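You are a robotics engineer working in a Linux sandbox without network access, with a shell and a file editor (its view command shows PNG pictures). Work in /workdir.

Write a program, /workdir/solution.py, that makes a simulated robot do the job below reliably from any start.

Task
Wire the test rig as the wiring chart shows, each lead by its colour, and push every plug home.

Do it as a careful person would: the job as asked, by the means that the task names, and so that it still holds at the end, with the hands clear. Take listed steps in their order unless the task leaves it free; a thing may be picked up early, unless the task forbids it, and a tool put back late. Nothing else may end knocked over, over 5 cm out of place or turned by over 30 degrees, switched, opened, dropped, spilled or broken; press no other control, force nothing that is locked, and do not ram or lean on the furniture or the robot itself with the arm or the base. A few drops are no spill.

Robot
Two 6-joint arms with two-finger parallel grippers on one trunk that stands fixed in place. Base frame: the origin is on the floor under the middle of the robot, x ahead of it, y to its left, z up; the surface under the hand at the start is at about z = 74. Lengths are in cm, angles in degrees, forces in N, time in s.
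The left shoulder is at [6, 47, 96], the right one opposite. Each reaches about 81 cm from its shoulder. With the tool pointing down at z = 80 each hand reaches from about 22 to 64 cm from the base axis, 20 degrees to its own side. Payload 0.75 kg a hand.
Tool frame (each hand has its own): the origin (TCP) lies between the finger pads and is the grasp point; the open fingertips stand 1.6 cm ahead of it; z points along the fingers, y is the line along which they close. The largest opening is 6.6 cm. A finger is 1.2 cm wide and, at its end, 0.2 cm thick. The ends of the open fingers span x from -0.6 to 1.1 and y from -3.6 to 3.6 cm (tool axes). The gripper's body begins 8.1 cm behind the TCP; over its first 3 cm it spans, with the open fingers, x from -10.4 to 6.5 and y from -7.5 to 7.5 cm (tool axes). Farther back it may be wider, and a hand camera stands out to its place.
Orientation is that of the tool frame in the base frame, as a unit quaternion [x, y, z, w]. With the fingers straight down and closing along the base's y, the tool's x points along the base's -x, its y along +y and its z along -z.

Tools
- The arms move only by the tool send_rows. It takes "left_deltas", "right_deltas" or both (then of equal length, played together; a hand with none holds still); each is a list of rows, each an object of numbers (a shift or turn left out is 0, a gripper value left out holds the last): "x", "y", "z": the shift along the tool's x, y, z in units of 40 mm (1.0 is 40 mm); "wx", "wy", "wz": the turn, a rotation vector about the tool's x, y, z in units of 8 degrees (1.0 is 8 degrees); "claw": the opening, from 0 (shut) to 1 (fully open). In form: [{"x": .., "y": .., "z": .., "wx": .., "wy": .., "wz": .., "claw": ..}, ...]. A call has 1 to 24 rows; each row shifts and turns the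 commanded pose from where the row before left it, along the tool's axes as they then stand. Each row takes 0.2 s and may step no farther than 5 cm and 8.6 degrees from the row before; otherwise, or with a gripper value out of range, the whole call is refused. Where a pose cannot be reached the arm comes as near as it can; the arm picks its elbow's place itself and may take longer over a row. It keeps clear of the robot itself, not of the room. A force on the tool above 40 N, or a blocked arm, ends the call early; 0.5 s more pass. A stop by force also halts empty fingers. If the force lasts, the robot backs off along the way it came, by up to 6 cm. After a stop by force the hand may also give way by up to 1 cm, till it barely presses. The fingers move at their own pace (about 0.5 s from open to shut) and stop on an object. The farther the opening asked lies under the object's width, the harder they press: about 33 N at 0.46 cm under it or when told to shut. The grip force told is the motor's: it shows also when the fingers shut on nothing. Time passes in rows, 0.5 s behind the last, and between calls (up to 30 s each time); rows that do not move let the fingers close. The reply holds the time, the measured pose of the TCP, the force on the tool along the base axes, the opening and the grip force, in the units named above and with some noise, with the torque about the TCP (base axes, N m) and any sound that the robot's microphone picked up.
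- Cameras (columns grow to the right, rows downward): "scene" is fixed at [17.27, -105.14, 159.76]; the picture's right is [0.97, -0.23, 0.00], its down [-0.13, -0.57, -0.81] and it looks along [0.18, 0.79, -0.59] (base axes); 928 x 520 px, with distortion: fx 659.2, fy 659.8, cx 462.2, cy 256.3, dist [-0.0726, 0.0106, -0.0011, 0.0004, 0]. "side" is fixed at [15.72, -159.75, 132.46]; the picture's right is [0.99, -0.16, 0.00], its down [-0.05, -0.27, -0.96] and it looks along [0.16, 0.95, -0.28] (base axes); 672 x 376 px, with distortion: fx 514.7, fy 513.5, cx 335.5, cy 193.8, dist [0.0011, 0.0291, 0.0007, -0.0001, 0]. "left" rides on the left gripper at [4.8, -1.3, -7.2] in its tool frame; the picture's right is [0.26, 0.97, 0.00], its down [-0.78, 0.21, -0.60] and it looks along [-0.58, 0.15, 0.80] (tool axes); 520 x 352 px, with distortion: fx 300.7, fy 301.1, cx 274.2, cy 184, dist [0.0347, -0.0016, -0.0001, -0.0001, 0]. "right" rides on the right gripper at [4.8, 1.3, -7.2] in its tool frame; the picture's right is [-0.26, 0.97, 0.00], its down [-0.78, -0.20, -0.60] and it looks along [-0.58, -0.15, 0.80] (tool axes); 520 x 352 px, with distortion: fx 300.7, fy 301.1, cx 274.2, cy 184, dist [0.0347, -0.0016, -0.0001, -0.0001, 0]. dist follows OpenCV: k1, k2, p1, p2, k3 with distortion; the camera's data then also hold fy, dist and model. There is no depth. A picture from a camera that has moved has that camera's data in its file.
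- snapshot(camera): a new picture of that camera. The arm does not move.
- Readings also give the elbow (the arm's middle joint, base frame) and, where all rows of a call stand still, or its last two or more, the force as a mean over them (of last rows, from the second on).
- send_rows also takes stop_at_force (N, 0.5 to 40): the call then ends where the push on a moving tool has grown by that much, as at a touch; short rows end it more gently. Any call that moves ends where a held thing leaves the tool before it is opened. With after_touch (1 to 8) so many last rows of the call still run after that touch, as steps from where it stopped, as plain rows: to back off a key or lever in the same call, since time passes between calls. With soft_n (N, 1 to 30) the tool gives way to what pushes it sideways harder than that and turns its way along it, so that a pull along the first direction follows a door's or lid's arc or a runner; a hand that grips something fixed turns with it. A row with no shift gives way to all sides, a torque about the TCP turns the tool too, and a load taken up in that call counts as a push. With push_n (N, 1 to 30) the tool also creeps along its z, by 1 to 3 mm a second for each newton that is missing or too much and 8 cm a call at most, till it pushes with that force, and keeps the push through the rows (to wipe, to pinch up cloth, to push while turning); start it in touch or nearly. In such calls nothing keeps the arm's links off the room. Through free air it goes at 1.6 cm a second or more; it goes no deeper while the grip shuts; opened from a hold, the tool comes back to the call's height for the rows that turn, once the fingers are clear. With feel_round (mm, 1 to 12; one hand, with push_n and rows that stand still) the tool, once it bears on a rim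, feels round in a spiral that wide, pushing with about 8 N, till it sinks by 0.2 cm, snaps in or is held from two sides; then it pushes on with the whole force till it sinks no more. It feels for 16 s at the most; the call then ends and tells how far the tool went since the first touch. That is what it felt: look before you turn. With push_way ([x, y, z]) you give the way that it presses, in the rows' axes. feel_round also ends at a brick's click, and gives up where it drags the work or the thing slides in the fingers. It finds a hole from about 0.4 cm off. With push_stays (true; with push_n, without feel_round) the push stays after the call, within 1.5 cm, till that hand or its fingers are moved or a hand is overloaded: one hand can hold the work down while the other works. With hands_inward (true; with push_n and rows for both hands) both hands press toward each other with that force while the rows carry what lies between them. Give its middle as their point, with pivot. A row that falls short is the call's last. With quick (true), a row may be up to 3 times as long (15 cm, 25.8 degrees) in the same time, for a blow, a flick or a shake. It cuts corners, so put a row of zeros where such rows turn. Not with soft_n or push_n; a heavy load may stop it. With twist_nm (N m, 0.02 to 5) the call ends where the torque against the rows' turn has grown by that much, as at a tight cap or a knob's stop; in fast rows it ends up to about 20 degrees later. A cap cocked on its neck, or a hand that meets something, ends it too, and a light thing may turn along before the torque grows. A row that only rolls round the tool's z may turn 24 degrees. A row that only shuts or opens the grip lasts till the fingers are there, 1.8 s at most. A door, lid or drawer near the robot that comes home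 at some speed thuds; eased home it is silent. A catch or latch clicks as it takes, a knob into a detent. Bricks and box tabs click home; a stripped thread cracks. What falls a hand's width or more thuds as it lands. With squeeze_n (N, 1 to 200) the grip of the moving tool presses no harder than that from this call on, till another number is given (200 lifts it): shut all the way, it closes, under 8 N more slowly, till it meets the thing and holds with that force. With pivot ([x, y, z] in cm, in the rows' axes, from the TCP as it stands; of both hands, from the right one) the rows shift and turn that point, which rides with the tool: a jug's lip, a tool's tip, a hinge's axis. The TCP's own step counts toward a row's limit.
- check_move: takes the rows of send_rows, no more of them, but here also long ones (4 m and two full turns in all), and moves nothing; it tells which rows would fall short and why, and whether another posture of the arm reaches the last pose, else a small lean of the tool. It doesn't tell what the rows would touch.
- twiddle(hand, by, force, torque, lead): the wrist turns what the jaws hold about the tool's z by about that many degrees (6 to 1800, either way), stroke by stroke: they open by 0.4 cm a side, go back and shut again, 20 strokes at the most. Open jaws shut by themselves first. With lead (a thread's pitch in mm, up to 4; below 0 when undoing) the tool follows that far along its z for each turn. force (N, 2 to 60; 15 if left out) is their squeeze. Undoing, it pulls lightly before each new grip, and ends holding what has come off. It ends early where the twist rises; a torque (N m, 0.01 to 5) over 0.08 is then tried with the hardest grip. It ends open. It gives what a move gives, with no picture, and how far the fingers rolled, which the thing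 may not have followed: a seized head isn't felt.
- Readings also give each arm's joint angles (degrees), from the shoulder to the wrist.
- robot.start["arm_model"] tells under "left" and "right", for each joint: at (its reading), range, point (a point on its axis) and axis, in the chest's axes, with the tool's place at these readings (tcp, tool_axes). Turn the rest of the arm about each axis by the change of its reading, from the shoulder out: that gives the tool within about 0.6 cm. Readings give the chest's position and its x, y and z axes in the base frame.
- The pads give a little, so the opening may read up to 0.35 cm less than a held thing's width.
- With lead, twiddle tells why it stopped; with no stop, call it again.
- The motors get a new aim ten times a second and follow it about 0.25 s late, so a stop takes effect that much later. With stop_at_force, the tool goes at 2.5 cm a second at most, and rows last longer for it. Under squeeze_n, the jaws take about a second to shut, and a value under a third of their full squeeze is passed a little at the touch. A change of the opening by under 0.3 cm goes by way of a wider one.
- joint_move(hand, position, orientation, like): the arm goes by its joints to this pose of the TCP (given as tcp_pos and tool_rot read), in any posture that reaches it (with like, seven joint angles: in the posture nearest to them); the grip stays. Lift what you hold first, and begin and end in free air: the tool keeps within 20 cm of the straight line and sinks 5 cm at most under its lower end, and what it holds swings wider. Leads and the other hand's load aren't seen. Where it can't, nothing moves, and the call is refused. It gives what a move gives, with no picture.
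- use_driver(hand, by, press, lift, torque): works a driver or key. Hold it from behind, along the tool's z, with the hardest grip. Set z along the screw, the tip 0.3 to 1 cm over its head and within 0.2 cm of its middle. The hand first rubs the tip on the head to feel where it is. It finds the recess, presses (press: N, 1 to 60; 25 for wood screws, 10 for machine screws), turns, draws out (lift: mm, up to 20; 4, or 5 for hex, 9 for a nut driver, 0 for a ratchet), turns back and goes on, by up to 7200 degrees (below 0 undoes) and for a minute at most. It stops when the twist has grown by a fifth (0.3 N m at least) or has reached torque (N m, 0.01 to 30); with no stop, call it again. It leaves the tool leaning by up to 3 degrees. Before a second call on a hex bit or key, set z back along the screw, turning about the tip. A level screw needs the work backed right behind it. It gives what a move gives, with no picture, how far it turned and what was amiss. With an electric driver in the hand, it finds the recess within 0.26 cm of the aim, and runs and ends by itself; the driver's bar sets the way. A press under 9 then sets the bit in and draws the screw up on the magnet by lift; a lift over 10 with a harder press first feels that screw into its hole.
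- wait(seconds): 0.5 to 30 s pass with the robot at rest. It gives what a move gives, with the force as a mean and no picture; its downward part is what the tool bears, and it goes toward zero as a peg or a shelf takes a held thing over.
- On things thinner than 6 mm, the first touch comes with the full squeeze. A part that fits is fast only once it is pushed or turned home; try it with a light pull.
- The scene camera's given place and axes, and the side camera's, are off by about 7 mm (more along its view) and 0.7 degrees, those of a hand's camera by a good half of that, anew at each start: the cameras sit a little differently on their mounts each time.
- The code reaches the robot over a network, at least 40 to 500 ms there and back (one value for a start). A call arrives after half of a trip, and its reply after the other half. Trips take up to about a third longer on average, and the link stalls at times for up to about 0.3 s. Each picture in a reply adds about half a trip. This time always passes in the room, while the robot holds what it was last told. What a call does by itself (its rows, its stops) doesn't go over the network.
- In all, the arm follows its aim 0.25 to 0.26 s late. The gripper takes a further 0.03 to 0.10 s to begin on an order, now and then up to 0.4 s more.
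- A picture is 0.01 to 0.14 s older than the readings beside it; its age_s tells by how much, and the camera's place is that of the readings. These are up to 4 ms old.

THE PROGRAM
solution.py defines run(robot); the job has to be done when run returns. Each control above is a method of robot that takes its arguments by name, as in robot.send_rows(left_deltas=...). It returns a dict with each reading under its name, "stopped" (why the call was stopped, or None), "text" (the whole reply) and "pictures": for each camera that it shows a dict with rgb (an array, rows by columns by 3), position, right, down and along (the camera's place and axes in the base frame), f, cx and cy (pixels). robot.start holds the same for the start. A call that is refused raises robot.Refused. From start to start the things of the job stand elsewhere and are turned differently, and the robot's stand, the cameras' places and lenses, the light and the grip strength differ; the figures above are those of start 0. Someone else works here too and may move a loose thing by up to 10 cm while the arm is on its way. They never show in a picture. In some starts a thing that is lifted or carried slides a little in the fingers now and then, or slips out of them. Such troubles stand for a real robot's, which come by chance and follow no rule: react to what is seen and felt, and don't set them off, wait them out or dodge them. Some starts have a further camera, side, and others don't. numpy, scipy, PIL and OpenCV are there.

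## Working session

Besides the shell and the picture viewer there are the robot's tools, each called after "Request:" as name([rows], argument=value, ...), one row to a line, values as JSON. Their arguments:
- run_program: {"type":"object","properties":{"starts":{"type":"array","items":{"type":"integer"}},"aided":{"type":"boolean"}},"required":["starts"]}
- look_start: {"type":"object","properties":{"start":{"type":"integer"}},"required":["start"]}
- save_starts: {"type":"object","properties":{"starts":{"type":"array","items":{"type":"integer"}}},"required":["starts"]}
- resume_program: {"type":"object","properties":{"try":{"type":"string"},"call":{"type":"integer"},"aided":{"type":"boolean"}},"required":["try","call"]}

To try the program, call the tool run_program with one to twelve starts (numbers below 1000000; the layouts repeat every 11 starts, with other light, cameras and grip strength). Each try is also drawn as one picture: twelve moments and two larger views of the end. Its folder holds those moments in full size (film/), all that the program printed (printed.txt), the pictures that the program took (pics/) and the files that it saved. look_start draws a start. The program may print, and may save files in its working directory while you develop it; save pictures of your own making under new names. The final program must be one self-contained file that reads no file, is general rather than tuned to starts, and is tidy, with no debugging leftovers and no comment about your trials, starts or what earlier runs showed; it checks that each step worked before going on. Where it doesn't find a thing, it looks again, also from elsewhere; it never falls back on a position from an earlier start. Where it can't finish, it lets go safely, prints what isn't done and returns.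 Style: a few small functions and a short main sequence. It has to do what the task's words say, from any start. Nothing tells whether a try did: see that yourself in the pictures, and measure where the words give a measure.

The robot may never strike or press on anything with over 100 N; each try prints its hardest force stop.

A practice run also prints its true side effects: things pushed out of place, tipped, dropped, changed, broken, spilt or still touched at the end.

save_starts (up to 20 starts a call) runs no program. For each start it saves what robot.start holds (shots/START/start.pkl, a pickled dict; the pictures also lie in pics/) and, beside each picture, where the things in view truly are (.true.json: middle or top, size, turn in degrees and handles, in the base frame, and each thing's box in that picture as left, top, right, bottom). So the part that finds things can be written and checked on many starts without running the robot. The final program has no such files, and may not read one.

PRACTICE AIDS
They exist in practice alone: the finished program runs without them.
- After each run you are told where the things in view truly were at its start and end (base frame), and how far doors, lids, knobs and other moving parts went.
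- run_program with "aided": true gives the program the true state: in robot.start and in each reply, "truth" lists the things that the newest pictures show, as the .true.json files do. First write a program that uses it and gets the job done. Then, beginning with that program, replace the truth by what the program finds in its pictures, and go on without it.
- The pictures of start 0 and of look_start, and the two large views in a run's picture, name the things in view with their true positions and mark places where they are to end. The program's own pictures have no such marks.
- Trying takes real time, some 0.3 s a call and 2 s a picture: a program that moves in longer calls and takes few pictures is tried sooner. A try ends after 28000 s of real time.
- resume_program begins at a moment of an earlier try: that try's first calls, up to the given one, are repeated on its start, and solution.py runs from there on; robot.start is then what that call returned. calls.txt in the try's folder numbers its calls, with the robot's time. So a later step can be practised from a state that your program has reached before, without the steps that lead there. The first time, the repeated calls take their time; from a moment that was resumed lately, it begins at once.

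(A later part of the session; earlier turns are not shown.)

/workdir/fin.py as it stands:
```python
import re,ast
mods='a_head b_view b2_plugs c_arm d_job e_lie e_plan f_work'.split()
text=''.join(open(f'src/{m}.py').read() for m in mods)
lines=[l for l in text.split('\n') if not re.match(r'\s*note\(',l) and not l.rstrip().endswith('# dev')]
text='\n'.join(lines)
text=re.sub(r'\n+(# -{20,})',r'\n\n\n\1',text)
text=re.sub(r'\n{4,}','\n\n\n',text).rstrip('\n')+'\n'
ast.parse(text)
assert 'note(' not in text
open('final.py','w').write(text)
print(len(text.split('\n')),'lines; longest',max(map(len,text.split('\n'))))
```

Request:
run_program(starts=[210,133,144,155,142,153,139,150,134,136,140,164])

```text
start 210: the program ran to its end; ended at 1227 s after 690 calls; force stops 0; side effects: none; picture: runs/031_start210/film.png
truly, at the start (base frame, cm): red lead middle [33.1, 37.8, 74.3]; red plug middle [44.9, 42.1, 74.6], turned -85.0 degrees; red plug middle [45.5, 35.9, 74.6], turned -85.0 degrees; orange lead middle [37.8, 18.1, 74.8]; orange plug middle [50.1, 19.4, 74.6], turned -99.0 degrees; orange plug middle [49.1, 13.2, 74.6], turned -99.0 degrees; blue lead middle [29.7, 17.3, 74.3]; blue plug middle [41.8, 21.0, 74.7], turned -87.0 degrees; blue plug middle [42.1, 14.8, 74.7], turned -87.0 degrees; white lead middle [34.2, -5.6, 74.4]; white plug middle [47.0, -6.9, 74.6], turned -110.0 degrees; white plug middle [44.1, -12.5, 74.6], turned -108.0 degrees; purple lead middle [33.7, -1.0, 74.4]; purple plug middle [44.1, 6.1, 74.6], turned -73.0 degrees; purple plug middle [46.0, 0.2, 74.6], turned -72.0 degrees; green lead middle [34.9, -38.9, 74.3]
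truly, at the end (base frame, cm): red lead middle [44.7, 23.9, 76.7]; red plug middle [53.8, 10.4, 77.2], turned -90.0 degrees; red plug middle [53.7, 37.3, 77.3], turned -89.0 degrees; orange lead middle [42.0, 36.3, 75.7]; orange plug middle [53.8, 41.7, 77.2], turned -90.0 degrees; orange plug middle [53.8, 30.2, 77.3], turned -90.0 degrees; blue lead middle [42.5, 16.0, 75.5]; blue plug middle [53.9, 25.8, 77.3], turned -89.0 degrees; blue plug middle [54.0, 6.0, 77.2], turned -90.0 degrees; white lead middle [42.2, 9.9, 75.8]; white plug middle [53.7, 18.3, 77.3], turned -89.0 degrees; white plug middle [53.8, 1.6, 77.3], turned -89.0 degrees; purple lead middle [42.0, -8.6, 75.5]; purple plug middle [53.8, -2.8, 77.3], turned -91.0 degrees; purple plug middle [53.8, -15.0, 77.3], turned -90.0 degrees; green lead middle [43.8, -15.1, 75.8]

start 133: the program ran to its end; ended at 1073 s after 634 calls; force stops 0; side effects: none; picture: runs/031_start133/film.png
truly, at the start (base frame, cm): red lead middle [33.1, 37.8, 74.3]; red plug middle [44.9, 42.1, 74.6], turned -85.0 degrees; red plug middle [45.5, 35.9, 74.6], turned -85.0 degrees; orange lead middle [37.8, 18.1, 74.8]; orange plug middle [50.1, 19.4, 74.6], turned -99.0 degrees; orange plug middle [49.1, 13.2, 74.6], turned -99.0 degrees; blue lead middle [29.7, 17.3, 74.3]; blue plug middle [41.8, 21.0, 74.7], turned -87.0 degrees; blue plug middle [42.1, 14.8, 74.7], turned -87.0 degrees; white lead middle [34.2, -5.6, 74.4]; white plug middle [47.0, -6.9, 74.6], turned -110.0 degrees; white plug middle [44.1, -12.6, 74.6], turned -108.0 degrees; purple lead middle [33.7, -1.0, 74.4]; purple plug middle [44.1, 6.1, 74.6], turned -73.0 degrees; purple plug middle [46.0, 0.2, 74.6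], turned -72.0 degrees; green lead middle [34.8, -38.9, 74.3]
truly, at the end (base frame, cm): red lead middle [44.6, 23.8, 76.6]; red plug middle [53.8, 10.4, 77.2], turned -89.0 degrees; red plug middle [53.8, 37.3, 77.2], turned -89.0 degrees; orange lead middle [42.0, 36.2, 75.8]; orange plug middle [53.7, 41.7, 77.3], turned -90.0 degrees; orange plug middle [53.8, 30.2, 77.3], turned -90.0 degrees; blue lead middle [42.6, 16.0, 75.5]; blue plug middle [54.0, 25.8, 77.2], turned -90.0 degrees; blue plug middle [54.0, 6.0, 77.2], turned -90.0 degrees; white lead middle [42.4, 8.6, 75.5]; white plug middle [53.8, 18.3, 77.2], turned -89.0 degrees; white plug middle [53.8, 1.6, 77.3], turned -90.0 degrees; purple lead middle [43.0, -5.4, 75.4]; purple plug middle [53.8, -2.8, 77.2], turned -91.0 degrees; purple plug middle [53.8, -15.1, 77.2], turned -91.0 degrees; green lead middle [43.8, -15.1, 75.7]

start 144: the program ran to its end; ended at 985 s after 633 calls; force stops 0; side effects: none; picture: runs/031_start144/film.png
truly, at the start (base frame, cm): red lead middle [33.1, 37.8, 74.3]; red plug middle [44.9, 42.1, 74.6], turned -85.0 degrees; red plug middle [45.5, 35.9, 74.6], turned -85.0 degrees; orange lead middle [37.8, 18.1, 74.8]; orange plug middle [50.1, 19.4, 74.6], turned -99.0 degrees; orange plug middle [49.1, 13.2, 74.6], turned -99.0 degrees; blue lead middle [29.7, 17.3, 74.3]; blue plug middle [41.8, 21.0, 74.7], turned -87.0 degrees; blue plug middle [42.1, 14.8, 74.7], turned -87.0 degrees; white lead middle [34.2, -5.6, 74.4]; white plug middle [47.0, -6.9, 74.6], turned -110.0 degrees; white plug middle [44.1, -12.6, 74.6], turned -108.0 degrees; purple lead middle [33.7, -1.0, 74.4]; purple plug middle [44.1, 6.1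, 74.6], turned -73.0 degrees; purple plug middle [46.0, 0.2, 74.6], turned -72.0 degrees; green lead middle [34.8, -38.9, 74.3]
truly, at the end (base frame, cm): red lead middle [44.7, 23.8, 76.7]; red plug middle [53.7, 10.4, 77.3], turned -90.0 degrees; red plug middle [53.8, 37.3, 77.3], turned -90.0 degrees; orange lead middle [42.0, 36.2, 75.7]; orange plug middle [53.7, 41.7, 77.2], turned -89.0 degrees; orange plug middle [53.8, 30.2, 77.2], turned -90.0 degrees; blue lead middle [42.5, 15.9, 75.6]; blue plug middle [53.9, 25.8, 77.2], turned -89.0 degrees; blue plug middle [53.9, 6.0, 77.3], turned -90.0 degrees; white lead middle [42.4, 8.6, 75.6]; white plug middle [53.7, 18.2, 77.3], turned -89.0 degrees; white plug middle [53.8, 1.6, 77.2], turned -90.0 degrees; purple lead middle [42.9, -5.3, 75.4]; purple plug middle [53.7, -2.8, 77.2], turned -90.0 degrees; purple plug middle [53.8, -15.0, 77.2], turned -92.0 degrees; green lead middle [43.7, -15.0, 75.7]

start 155: the program ran to its end; ended at 1210 s after 692 calls; force stops 0; side effects: none; picture: runs/031_start155/film.png
truly, at the start (base frame, cm): red lead middle [33.1, 37.8, 74.3]; red plug middle [44.9, 42.1, 74.6], turned -85.0 degrees; red plug middle [45.5, 35.9, 74.6], turned -85.0 degrees; orange lead middle [37.8, 18.1, 74.8]; orange plug middle [50.1, 19.4, 74.6], turned -99.0 degrees; orange plug middle [49.1, 13.2, 74.6], turned -99.0 degrees; blue lead middle [29.7, 17.3, 74.3]; blue plug middle [41.8, 21.0, 74.7], turned -87.0 degrees; blue plug middle [42.1, 14.8, 74.7], turned -87.0 degrees; white lead middle [34.2, -5.6, 74.4]; white plug middle [47.0, -6.9, 74.6], turned -110.0 degrees; white plug middle [44.1, -12.6, 74.6], turned -108.0 degrees; purple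 lead middle [33.7, -1.0, 74.4]; purple plug middle [44.1, 6.1, 74.6], turned -73.0 degrees; purple plug middle [46.0, 0.2, 74.6], turned -72.0 degrees; green lead middle [34.8, -38.9, 74.3]
truly, at the end (base frame, cm): red lead middle [44.6, 23.8, 76.6]; red plug middle [53.8, 10.4, 77.2], turned -89.0 degrees; red plug middle [53.7, 37.3, 77.2], turned -89.0 degrees; orange lead middle [42.0, 36.1, 75.8]; orange plug middle [53.7, 41.7, 77.3], turned -89.0 degrees; orange plug middle [53.8, 30.2, 77.3], turned -90.0 degrees; blue lead middle [42.5, 16.0, 75.5]; blue plug middle [53.9, 25.8, 77.2], turned -90.0 degrees; blue plug middle [54.0, 6.0, 77.2], turned -90.0 degrees; white lead middle [42.2, 10.0, 75.7]; white plug middle [53.8, 18.3, 77.2], turned -89.0 degrees; white plug middle [53.8, 1.6, 77.3], turned -90.0 degrees; purple lead middle [42.0, -8.6, 75.5]; purple plug middle [53.8, -2.8, 77.3], turned -90.0 degrees; purple plug middle [53.8, -15.1, 77.2], turned -90.0 degrees; green lead middle [43.7, -15.1, 75.8]

start 142: the program ran to its end; ended at 1462 s after 748 calls; force stops 0; side effects: none; picture: runs/031_start142/film.png
truly, at the start (base frame, cm): red lead middle [37.9, 40.7, 74.3]; red plug middle [50.3, 42.6, 74.6], turned -96.0 degrees; red plug middle [49.6, 36.4, 74.6], turned -96.0 degrees; orange lead middle [36.9, 7.8, 74.5]; orange plug middle [45.3, 17.1, 74.7], turned -59.0 degrees; orange plug middle [48.7, 11.9, 74.6], turned -55.0 degrees; blue lead middle [39.7, 13.3, 74.4]; blue plug middle [48.1, 22.8, 74.7], turned -54.0 degrees; blue plug middle [51.5, 17.6, 74.7], turned -56.0 degrees; white lead middle [38.5, -15.9, 74.3]; white plug middle [47.1, -7.0, 74.6], turned -58.0 degrees; white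 plug middle [50.5, -12.1, 74.6], turned -58.0 degrees; purple lead middle [35.7, 6.4, 74.8]; purple plug middle [48.2, 7.0, 74.7], turned -102.0 degrees; purple plug middle [47.0, 0.8, 74.6], turned -100.0 degrees; green lead middle [36.9, -32.2, 74.3]
truly, at the end (base frame, cm): red lead middle [44.7, 23.9, 76.6]; red plug middle [53.8, 10.4, 77.3], turned -90.0 degrees; red plug middle [53.8, 37.3, 77.2], turned -90.0 degrees; orange lead middle [42.0, 36.4, 75.4]; orange plug middle [53.8, 41.7, 77.2], turned -90.0 degrees; orange plug middle [53.8, 30.2, 77.3], turned -89.0 degrees; blue lead middle [42.7, 16.0, 75.4]; blue plug middle [54.0, 25.8, 77.2], turned -90.0 degrees; blue plug middle [54.0, 6.0, 77.3], turned -90.0 degrees; white lead middle [44.0, 9.6, 75.7]; white plug middle [53.7, 1.6, 77.2], turned -91.0 degrees; white plug middle [53.8, 18.3, 77.3], turned -90.0 degrees; purple lead middle [42.0, -8.7, 75.4]; purple plug middle [53.7, -2.8, 77.2], turned -90.0 degrees; purple plug middle [53.8, -15.1, 77.2], turned -90.0 degrees; green lead middle [42.1, -14.6, 75.6]

start 153: the program ran to its end; ended at 1290 s after 693 calls; force stops 0; side effects: none; picture: runs/031_start153/film.png
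truly, at the start (base frame, cm): red lead middle [37.9, 40.7, 74.3]; red plug middle [49.6, 36.4, 74.6], turned -96.0 degrees; orange lead middle [36.9, 7.8, 74.5]; orange plug middle [45.3, 17.1, 74.7], turned -59.0 degrees; orange plug middle [48.7, 11.9, 74.6], turned -55.0 degrees; blue lead middle [39.7, 13.3, 74.4]; blue plug middle [48.1, 22.8, 74.7], turned -54.0 degrees; blue plug middle [51.5, 17.6, 74.7], turned -56.0 degrees; white lead middle [38.5, -15.9, 74.3]; white plug middle [47.1, -7.0, 74.6], turned -58.0 degrees; white plug middle [50.5, -12.1, 74.6], turned -58.0 degrees; purple lead middle [35.7, 6.4, 74.8]; purple plug middle [48.2, 7.0, 74.7], turned -102.0 degrees; purple plug middle [47.0, 0.8, 74.6], turned -100.0 degrees; green lead middle [36.9, -32.2, 74.3]; green plug middle [49.6, -31.2, 74.7], turned -100.0 degrees
truly, at the end (base frame, cm): red lead middle [44.7, 23.8, 76.7]; red plug middle [53.7, 10.4, 77.3], turned -90.0 degrees; red plug middle [53.7, 37.3, 77.3], turned -89.0 degrees; orange lead middle [44.5, 30.2, 75.9]; orange plug middle [53.8, 41.6, 77.2], turned -88.0 degrees; orange plug middle [53.8, 30.2, 77.2], turned -90.0 degrees; blue lead middle [44.2, 19.7, 75.4]; blue plug middle [53.9, 25.8, 77.3], turned -90.0 degrees; blue plug middle [54.0, 6.0, 77.2], turned -90.0 degrees; white lead middle [44.0, 9.6, 75.7]; white plug middle [53.8, 1.6, 77.2], turned -91.0 degrees; white plug middle [53.7, 18.3, 77.3], turned -89.0 degrees; purple lead middle [41.9, -8.6, 75.5]; purple plug middle [53.8, -2.8, 77.2], turned -90.0 degrees; purple plug middle [53.8, -15.1, 77.2], turned -91.0 degrees; green lead middle [42.1, -14.6, 75.7]

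start 139: the program ran to its end; ended at 1383 s after 788 calls; force stops 0; side effects: none; picture: runs/031_start139/film.png
truly, at the start (base frame, cm): red lead middle [35.5, 49.0, 74.3]; red plug middle [48.0, 48.0, 74.6], turned -109.0 degrees; red plug middle [46.0, 42.1, 74.6], turned -109.0 degrees; orange lead middle [29.0, 13.9, 74.3]; orange plug middle [38.4, 22.8, 74.6], turned -59.0 degrees; orange plug middle [40.5, 17.3, 74.7], turned -59.0 degrees; blue lead middle [34.7, 31.8, 74.3]; blue plug middle [46.7, 36.0, 74.7], turned -85.0 degrees; blue plug middle [47.2, 29.8, 74.7], turned -85.0 degrees; white lead middle [27.4, -8.0, 74.3]; white plug middle [38.2, -1.6, 74.6], turned -74.0 degrees; white plug middle [39.9, -7.6, 74.6], turned -74.0 degrees; purple lead middle [35.0, 8.2, 74.4]; purple plug middle [47.2, 10.9, 74.6], turned -89.0 degrees; purple plug middle [47.2, 4.9, 74.6], turned -93.0 degrees; green lead middle [35.8, -35.1, 74.3]
truly, at the end (base frame, cm): red lead middle [39.7, 28.9, 76.7]; red plug middle [48.7, 15.4, 77.3], turned -90.0 degrees; red plug middle [48.8, 42.3, 77.2], turned -90.0 degrees; orange lead middle [36.9, 41.2, 75.4]; orange plug middle [48.7, 46.7, 77.2], turned -90.0 degrees; orange plug middle [48.8, 35.2, 77.2], turned -90.0 degrees; blue lead middle [37.6, 20.7, 75.5]; blue plug middle [48.9, 30.8, 77.3], turned -89.0 degrees; blue plug middle [49.0, 11.0, 77.2], turned -90.0 degrees; white lead middle [37.2, 15.1, 75.6]; white plug middle [48.7, 23.2, 77.2], turned -89.0 degrees; white plug middle [48.8, 6.6, 77.2], turned -90.0 degrees; purple lead middle [37.0, -3.6, 75.4]; purple plug middle [48.8, 2.2, 77.2], turned -90.0 degrees; purple plug middle [48.8, -10.1, 77.2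], turned -90.0 degrees; green lead middle [38.8, -10.0, 75.7]

start 150: the program ran to its end; ended at 1360 s after 820 calls; force stops 0; side effects: none; picture: runs/031_start150/film.png
truly, at the start (base frame, cm): red lead middle [35.5, 49.0, 74.3]; red plug middle [48.0, 48.0, 74.6], turned -109.0 degrees; red plug middle [46.0, 42.1, 74.6], turned -109.0 degrees; orange lead middle [29.0, 13.9, 74.3]; orange plug middle [38.4, 22.8, 74.6], turned -59.0 degrees; orange plug middle [40.5, 17.3, 74.7], turned -59.0 degrees; blue lead middle [34.7, 31.8, 74.3]; blue plug middle [46.7, 36.0, 74.7], turned -85.0 degrees; blue plug middle [47.2, 29.8, 74.7], turned -85.0 degrees; white lead middle [27.4, -8.0, 74.3]; white plug middle [38.2, -1.6, 74.6], turned -74.0 degrees; white plug middle [39.9, -7.6, 74.6], turned -74.0 degrees; purple lead middle [35.0, 8.2, 74.4]; purple plug middle [47.2, 10.9, 74.6], turned -89.0 degrees; purple plug middle [47.2, 4.9, 74.6], turned -93.0 degrees; green lead middle [35.8, -35.1, 74.3]
truly, at the end (base frame, cm): red lead middle [39.6, 28.9, 76.7]; red plug middle [48.8, 15.4, 77.3], turned -90.0 degrees; red plug middle [48.8, 42.3, 77.2], turned -90.0 degrees; orange lead middle [36.9, 41.1, 75.5]; orange plug middle [48.8, 46.7, 77.2], turned -90.0 degrees; orange plug middle [48.8, 35.2, 77.3], turned -89.0 degrees; blue lead middle [37.6, 20.8, 75.7]; blue plug middle [49.0, 30.8, 77.3], turned -90.0 degrees; blue plug middle [49.0, 11.0, 77.2], turned -90.0 degrees; white lead middle [37.3, 15.1, 75.5]; white plug middle [48.8, 23.3, 77.2], turned -90.0 degrees; white plug middle [48.8, 6.6, 77.3], turned -91.0 degrees; purple lead middle [37.0, -3.5, 75.5]; purple plug middle [48.8, 2.2,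 77.2], turned -90.0 degrees; purple plug middle [48.7, -10.1, 77.3], turned -91.0 degrees; green lead middle [38.8, -10.0, 75.8]

start 134: the program ran to its end; ended at 1291 s after 723 calls; force stops 0; side effects: none; picture: runs/031_start134/film.png
truly, at the start (base frame, cm): red lead middle [37.5, 41.0, 74.4]; red plug middle [50.2, 45.3, 74.6], turned -82.0 degrees; red plug middle [48.7, 40.0, 74.6], turned -80.0 degrees; orange lead middle [31.5, 15.1, 74.3]; orange plug middle [43.4, 19.3, 74.6], turned -85.0 degrees; orange plug middle [43.9, 13.1, 74.6], turned -85.0 degrees; blue lead middle [41.0, 33.4, 74.4]; blue plug middle [53.4, 33.9, 74.7], turned -103.0 degrees; blue plug middle [52.6, 27.8, 74.7], turned -102.0 degrees; white lead middle [38.5, -9.0, 74.3]; white plug middle [50.4, -5.4, 74.6], turned -87.0 degrees; white plug middle [50.7, -11.6, 74.6], turned -87.0 degrees; purple lead middle [40.2, 3.0, 74.3]; purple plug middle [52.0, 7.2, 74.6], turned -85.0 degrees; purple plug middle [52.6, 1.0, 74.6], turned -85.0 degrees; green lead middle [29.4, -33.2, 74.4]
truly, at the end (base frame, cm): red lead middle [44.8, 23.8, 76.6]; red plug middle [53.8, 10.4, 77.2], turned -89.0 degrees; red plug middle [53.8, 37.3, 77.2], turned -89.0 degrees; orange lead middle [41.9, 36.4, 75.5]; orange plug middle [53.8, 41.7, 77.2], turned -90.0 degrees; orange plug middle [53.8, 30.2, 77.2], turned -90.0 degrees; blue lead middle [42.6, 16.1, 75.4]; blue plug middle [54.0, 25.8, 77.3], turned -90.0 degrees; blue plug middle [54.0, 6.0, 77.2], turned -90.0 degrees; white lead middle [42.2, 10.1, 75.6]; white plug middle [53.7, 18.3, 77.2], turned -90.0 degrees; white plug middle [53.7, 1.6, 77.2], turned -90.0 degrees; purple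 lead middle [42.0, -8.5, 75.4]; purple plug middle [53.8, -2.8, 77.2], turned -90.0 degrees; purple plug middle [53.8, -15.1, 77.2], turned -91.0 degrees; green lead middle [43.7, -15.0, 75.7]

start 136: the program ran to its end; ended at 1363 s after 703 calls; force stops 0; side effects: none; picture: runs/031_start136/film.png
truly, at the start (base frame, cm): red lead middle [27.9, 47.7, 74.3]; red plug middle [40.1, 44.9, 74.6], turned -117.0 degrees; red plug middle [37.3, 39.4, 74.6], turned -117.0 degrees; orange lead middle [27.3, 25.8, 74.4]; orange plug middle [39.0, 20.8, 74.7], turned -117.0 degrees; orange plug middle [35.0, 16.2, 74.7], turned -128.0 degrees; blue lead middle [31.0, 24.3, 74.4]; blue plug middle [40.3, 33.0, 74.7], turned -64.0 degrees; blue plug middle [43.2, 27.4, 74.7], turned -60.0 degrees; white lead middle [26.2, -9.9, 74.3]; white plug middle [36.8, -3.2, 74.6], turned -72.0 degrees; white plug middle [38.7, -9.1, 74.6], turned -72.0 degrees; purple lead middle [34.0, 3.6, 74.3]; purple plug middle [46.6, 3.8, 74.6], turned -104.0 degrees; purple plug middle [45.1, -2.3, 74.6], turned -104.0 degrees; green lead middle [35.6, -36.4, 74.3]
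truly, at the end (base frame, cm): red lead middle [39.7, 28.9, 76.6]; red plug middle [48.8, 15.4, 77.2], turned -90.0 degrees; red plug middle [48.8, 42.3, 77.2], turned -89.0 degrees; orange lead middle [36.9, 41.5, 75.5]; orange plug middle [48.8, 46.7, 77.2], turned -90.0 degrees; orange plug middle [48.8, 35.2, 77.2], turned -90.0 degrees; blue lead middle [37.6, 21.0, 75.5]; blue plug middle [49.0, 30.8, 77.2], turned -89.0 degrees; blue plug middle [48.9, 11.0, 77.3], turned -90.0 degrees; white lead middle [37.2, 15.1, 75.6]; white plug middle [48.8, 23.3, 77.3], turned -90.0 degrees; white plug middle [48.8, 6.6, 77.2], turned -90.0 degrees; purple lead middle [37.0, -3.6, 75.5]; purple plug middle [48.8, 2.2, 77.2], turned -90.0 degrees; purple plug middle [48.8, -10.0, 77.3], turned -91.0 degrees; green lead middle [37.2, -9.7, 75.6]

start 140: the program ran to its end; ended at 1361 s after 739 calls; force stops 0; side effects: none; picture: runs/031_start140/film.png
truly, at the start (base frame, cm): red lead middle [27.8, 52.1, 74.3]; red plug middle [40.0, 49.2, 74.6], turned -118.0 degrees; red plug middle [37.1, 43.8, 74.6], turned -118.0 degrees; orange lead middle [33.7, 23.7, 74.3]; orange plug middle [46.2, 24.6, 74.6], turned -100.0 degrees; orange plug middle [45.1, 18.5, 74.6], turned -100.0 degrees; blue lead middle [35.0, 40.0, 74.3]; blue plug middle [47.6, 40.2, 74.7], turned -103.0 degrees; blue plug middle [46.3, 34.2, 74.7], turned -103.0 degrees; white lead middle [31.8, 2.5, 74.3]; white plug middle [43.9, -0.8, 74.6], turned -115.0 degrees; white plug middle [40.7, -6.1, 74.6], turned -119.0 degrees; purple lead middle [33.3, 6.4, 74.3]; purple plug middle [44.6, 11.4, 74.6], turned -84.0 degrees; purple plug middle [46.0, 5.3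, 74.6], turned -82.0 degrees; green lead middle [27.9, -34.0, 74.3]
truly, at the end (base frame, cm): red lead middle [39.8, 29.0, 76.6]; red plug middle [48.7, 15.4, 77.2], turned -90.0 degrees; red plug middle [48.8, 42.3, 77.1], turned -90.0 degrees; orange lead middle [36.9, 41.4, 75.4]; orange plug middle [48.7, 46.7, 77.3], turned -89.0 degrees; orange plug middle [48.8, 35.2, 77.1], turned -90.0 degrees; blue lead middle [37.6, 21.1, 75.5]; blue plug middle [49.0, 30.8, 77.2], turned -90.0 degrees; blue plug middle [48.9, 11.0, 77.3], turned -90.0 degrees; white lead middle [37.2, 15.2, 75.6]; white plug middle [48.7, 23.3, 77.2], turned -90.0 degrees; white plug middle [48.8, 6.7, 77.2], turned -90.0 degrees; purple lead middle [36.9, -3.8, 75.5]; purple plug middle [48.8, 2.2, 77.2], turned -89.0 degrees; purple plug middle [48.8, -10.1, 77.3], turned -90.0 degrees; green lead middle [37.2, -9.6, 75.6]

start 164: the program ran to its end; ended at 1465 s after 724 calls; force stops 0; side effects: none; picture: runs/031_start164/film.png
truly, at the start (base frame, cm): red lead middle [37.9, 40.7, 74.3]; red plug middle [50.3, 42.6, 74.6], turned -96.0 degrees; red plug middle [49.6, 36.4, 74.6], turned -96.0 degrees; orange lead middle [36.9, 7.8, 74.5]; orange plug middle [45.3, 17.1, 74.7], turned -59.0 degrees; orange plug middle [48.7, 11.9, 74.6], turned -55.0 degrees; blue lead middle [39.7, 13.3, 74.4]; blue plug middle [48.1, 22.8, 74.7], turned -54.0 degrees; blue plug middle [51.5, 17.6, 74.7], turned -56.0 degrees; white lead middle [38.5, -15.9, 74.3]; white plug middle [47.1, -7.0, 74.6], turned -58.0 degrees; white plug middle [50.5, -12.1, 74.6], turned -58.0 degrees; purple lead middle [35.7, 6.4, 74.8]; purple plug middle [48.2,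 7.0, 74.7], turned -102.0 degrees; purple plug middle [47.0, 0.8, 74.6], turned -100.0 degrees; green lead middle [36.9, -32.2, 74.3]
truly, at the end (base frame, cm): red lead middle [44.5, 24.1, 77.0]; red plug middle [53.7, 10.4, 77.3], turned -90.0 degrees; red plug middle [53.8, 37.3, 77.2], turned -89.0 degrees; orange lead middle [44.4, 30.7, 76.8]; orange plug middle [53.8, 41.7, 77.2], turned -90.0 degrees; orange plug middle [53.8, 30.2, 77.2], turned -90.0 degrees; blue lead middle [44.9, 19.0, 76.5]; blue plug middle [54.0, 25.8, 77.2], turned -89.0 degrees; blue plug middle [54.0, 6.0, 77.2], turned 90.0 degrees; white lead middle [44.0, 9.9, 75.7]; white plug middle [53.7, 1.8, 77.3], turned -95.0 degrees; white plug middle [53.8, 18.3, 77.3], turned -89.0 degrees; purple lead middle [41.9, -8.7, 75.5]; purple plug middle [53.8, -2.8, 77.2], turned -89.0 degrees; purple plug middle [53.8, -15.1, 77.2], turned -90.0 degrees; green lead middle [42.1, -14.7, 75.6]
```

```bash
cd /workdir && ls && python fin.py && python t50.py; cp final.py solution.py; wc -l solution.py; diff final_030.py solution.py
```

```text
__pycache__
ba.pkl
ba.py
base.py
build.py
cache
cal1.pkl
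cal1.py
cal2.py
cal3.py
cal4.pkl
cal4.py
cams7.pkl
devnote.py
devprank.py
devrec.py
devrec_add.py
devscr.py
dv.py
e1.py
e2.py
e3.py
e4.py
e50.py
e51.py
e52.py
e53.py
e54.py
e55.py
e56.py
ed1.py
eq.py
eq1.out
fin.py
final.py
final_030.py
fing.py
fing2.py
fr.py
hh.py
jl.py
ll.py
mc.py
mk.sh
mks.sh
mm.py
mont.py
mx.py
nt.sh
od.py
p1.py
pics
pl1.py
plugs.pkl
replay.out
replay.py
rigfit.py
rl.py
runs
sc.py
sg.py
shots
sm.py
sol_020.py
solution.py
sp.py
sq.py
src
src_015
src_018
src_020
src_022
src_023
src_024
src_025
src_026
src_027
src_028
src_029
src_030
src_031
start0
t1.py
t10.py
t11.py
t12.py
t13.py
t14.py
t15.py
t16.py
t17.py
t18.py
t19.py
t2.py
t20.py
t21.py
t22.py
t23.py
t24.py
t25.py
t26.py
t27.py
t28.py
t29.py
t3.py
t30.py
t31.py
t32.py
t33.py
t34.py
t35.py
t36.py
t37.py
t38.out
t38.py
t38a.out
t39.py
t3b.py
t4.py
t40.py
t41.py
t42.py
t43.py
t44.py
t45.py
t46.py
t47.py
t48.py
t49.py
t5.py
t50.py
t51.py
t6.py
t7.py
t8.py
t9.py
t_ch.py
t_chart.py
t_cmd.py
t_crop.py
t_dims.py
t_k2.py
t_kp.py
t_plug.py
t_q.py
t_reg.py
t_side.py
top.py
v
vf.py
vl.py
white.pkl
x1.py
x2.py
x20.py
x3.py
x4.py
x5.py
x6.py
x7.py
x8.py
xc.py
2230 lines; longest 120
unused top ['run']
View unused methods []
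Tint unused methods []
Mishap unused methods []
Arm unused methods []
Job unused methods []
Outlook unused methods []
stored never read set()
201 functions; longest [(38, 'register'), (29, 'rig_outline'), (28, 'move'), (28, 'free_place'), (27, 'wire_up'), (27, 'lay_down'), (26, 'solve'), (25, 'insert'), (25, 'fold'), (24, 'pick_up'), (23, 'look_close'), (22, 'plug_in'), (22, 'follow'), (22, 'fit_outline')]
no docstring ['read']
long lines [(120, 0), (125, 0), (130, 0), (135, 0)]
2229 solution.py
1163c1163
<     """Looks over the table from these posts."""
---
>     """Looks over the table from these posts; a view of a plug that keeps giving trouble is good enough to plan by."""
1167c1167,1169
<         job.look(post.arm)
---
>         view = job.look(post.arm)
>         if any(plug.view is view and job.setbacks[plug.colour] > 0.4 for plug in job.plugs):
>             job.fresh.append(view)
```

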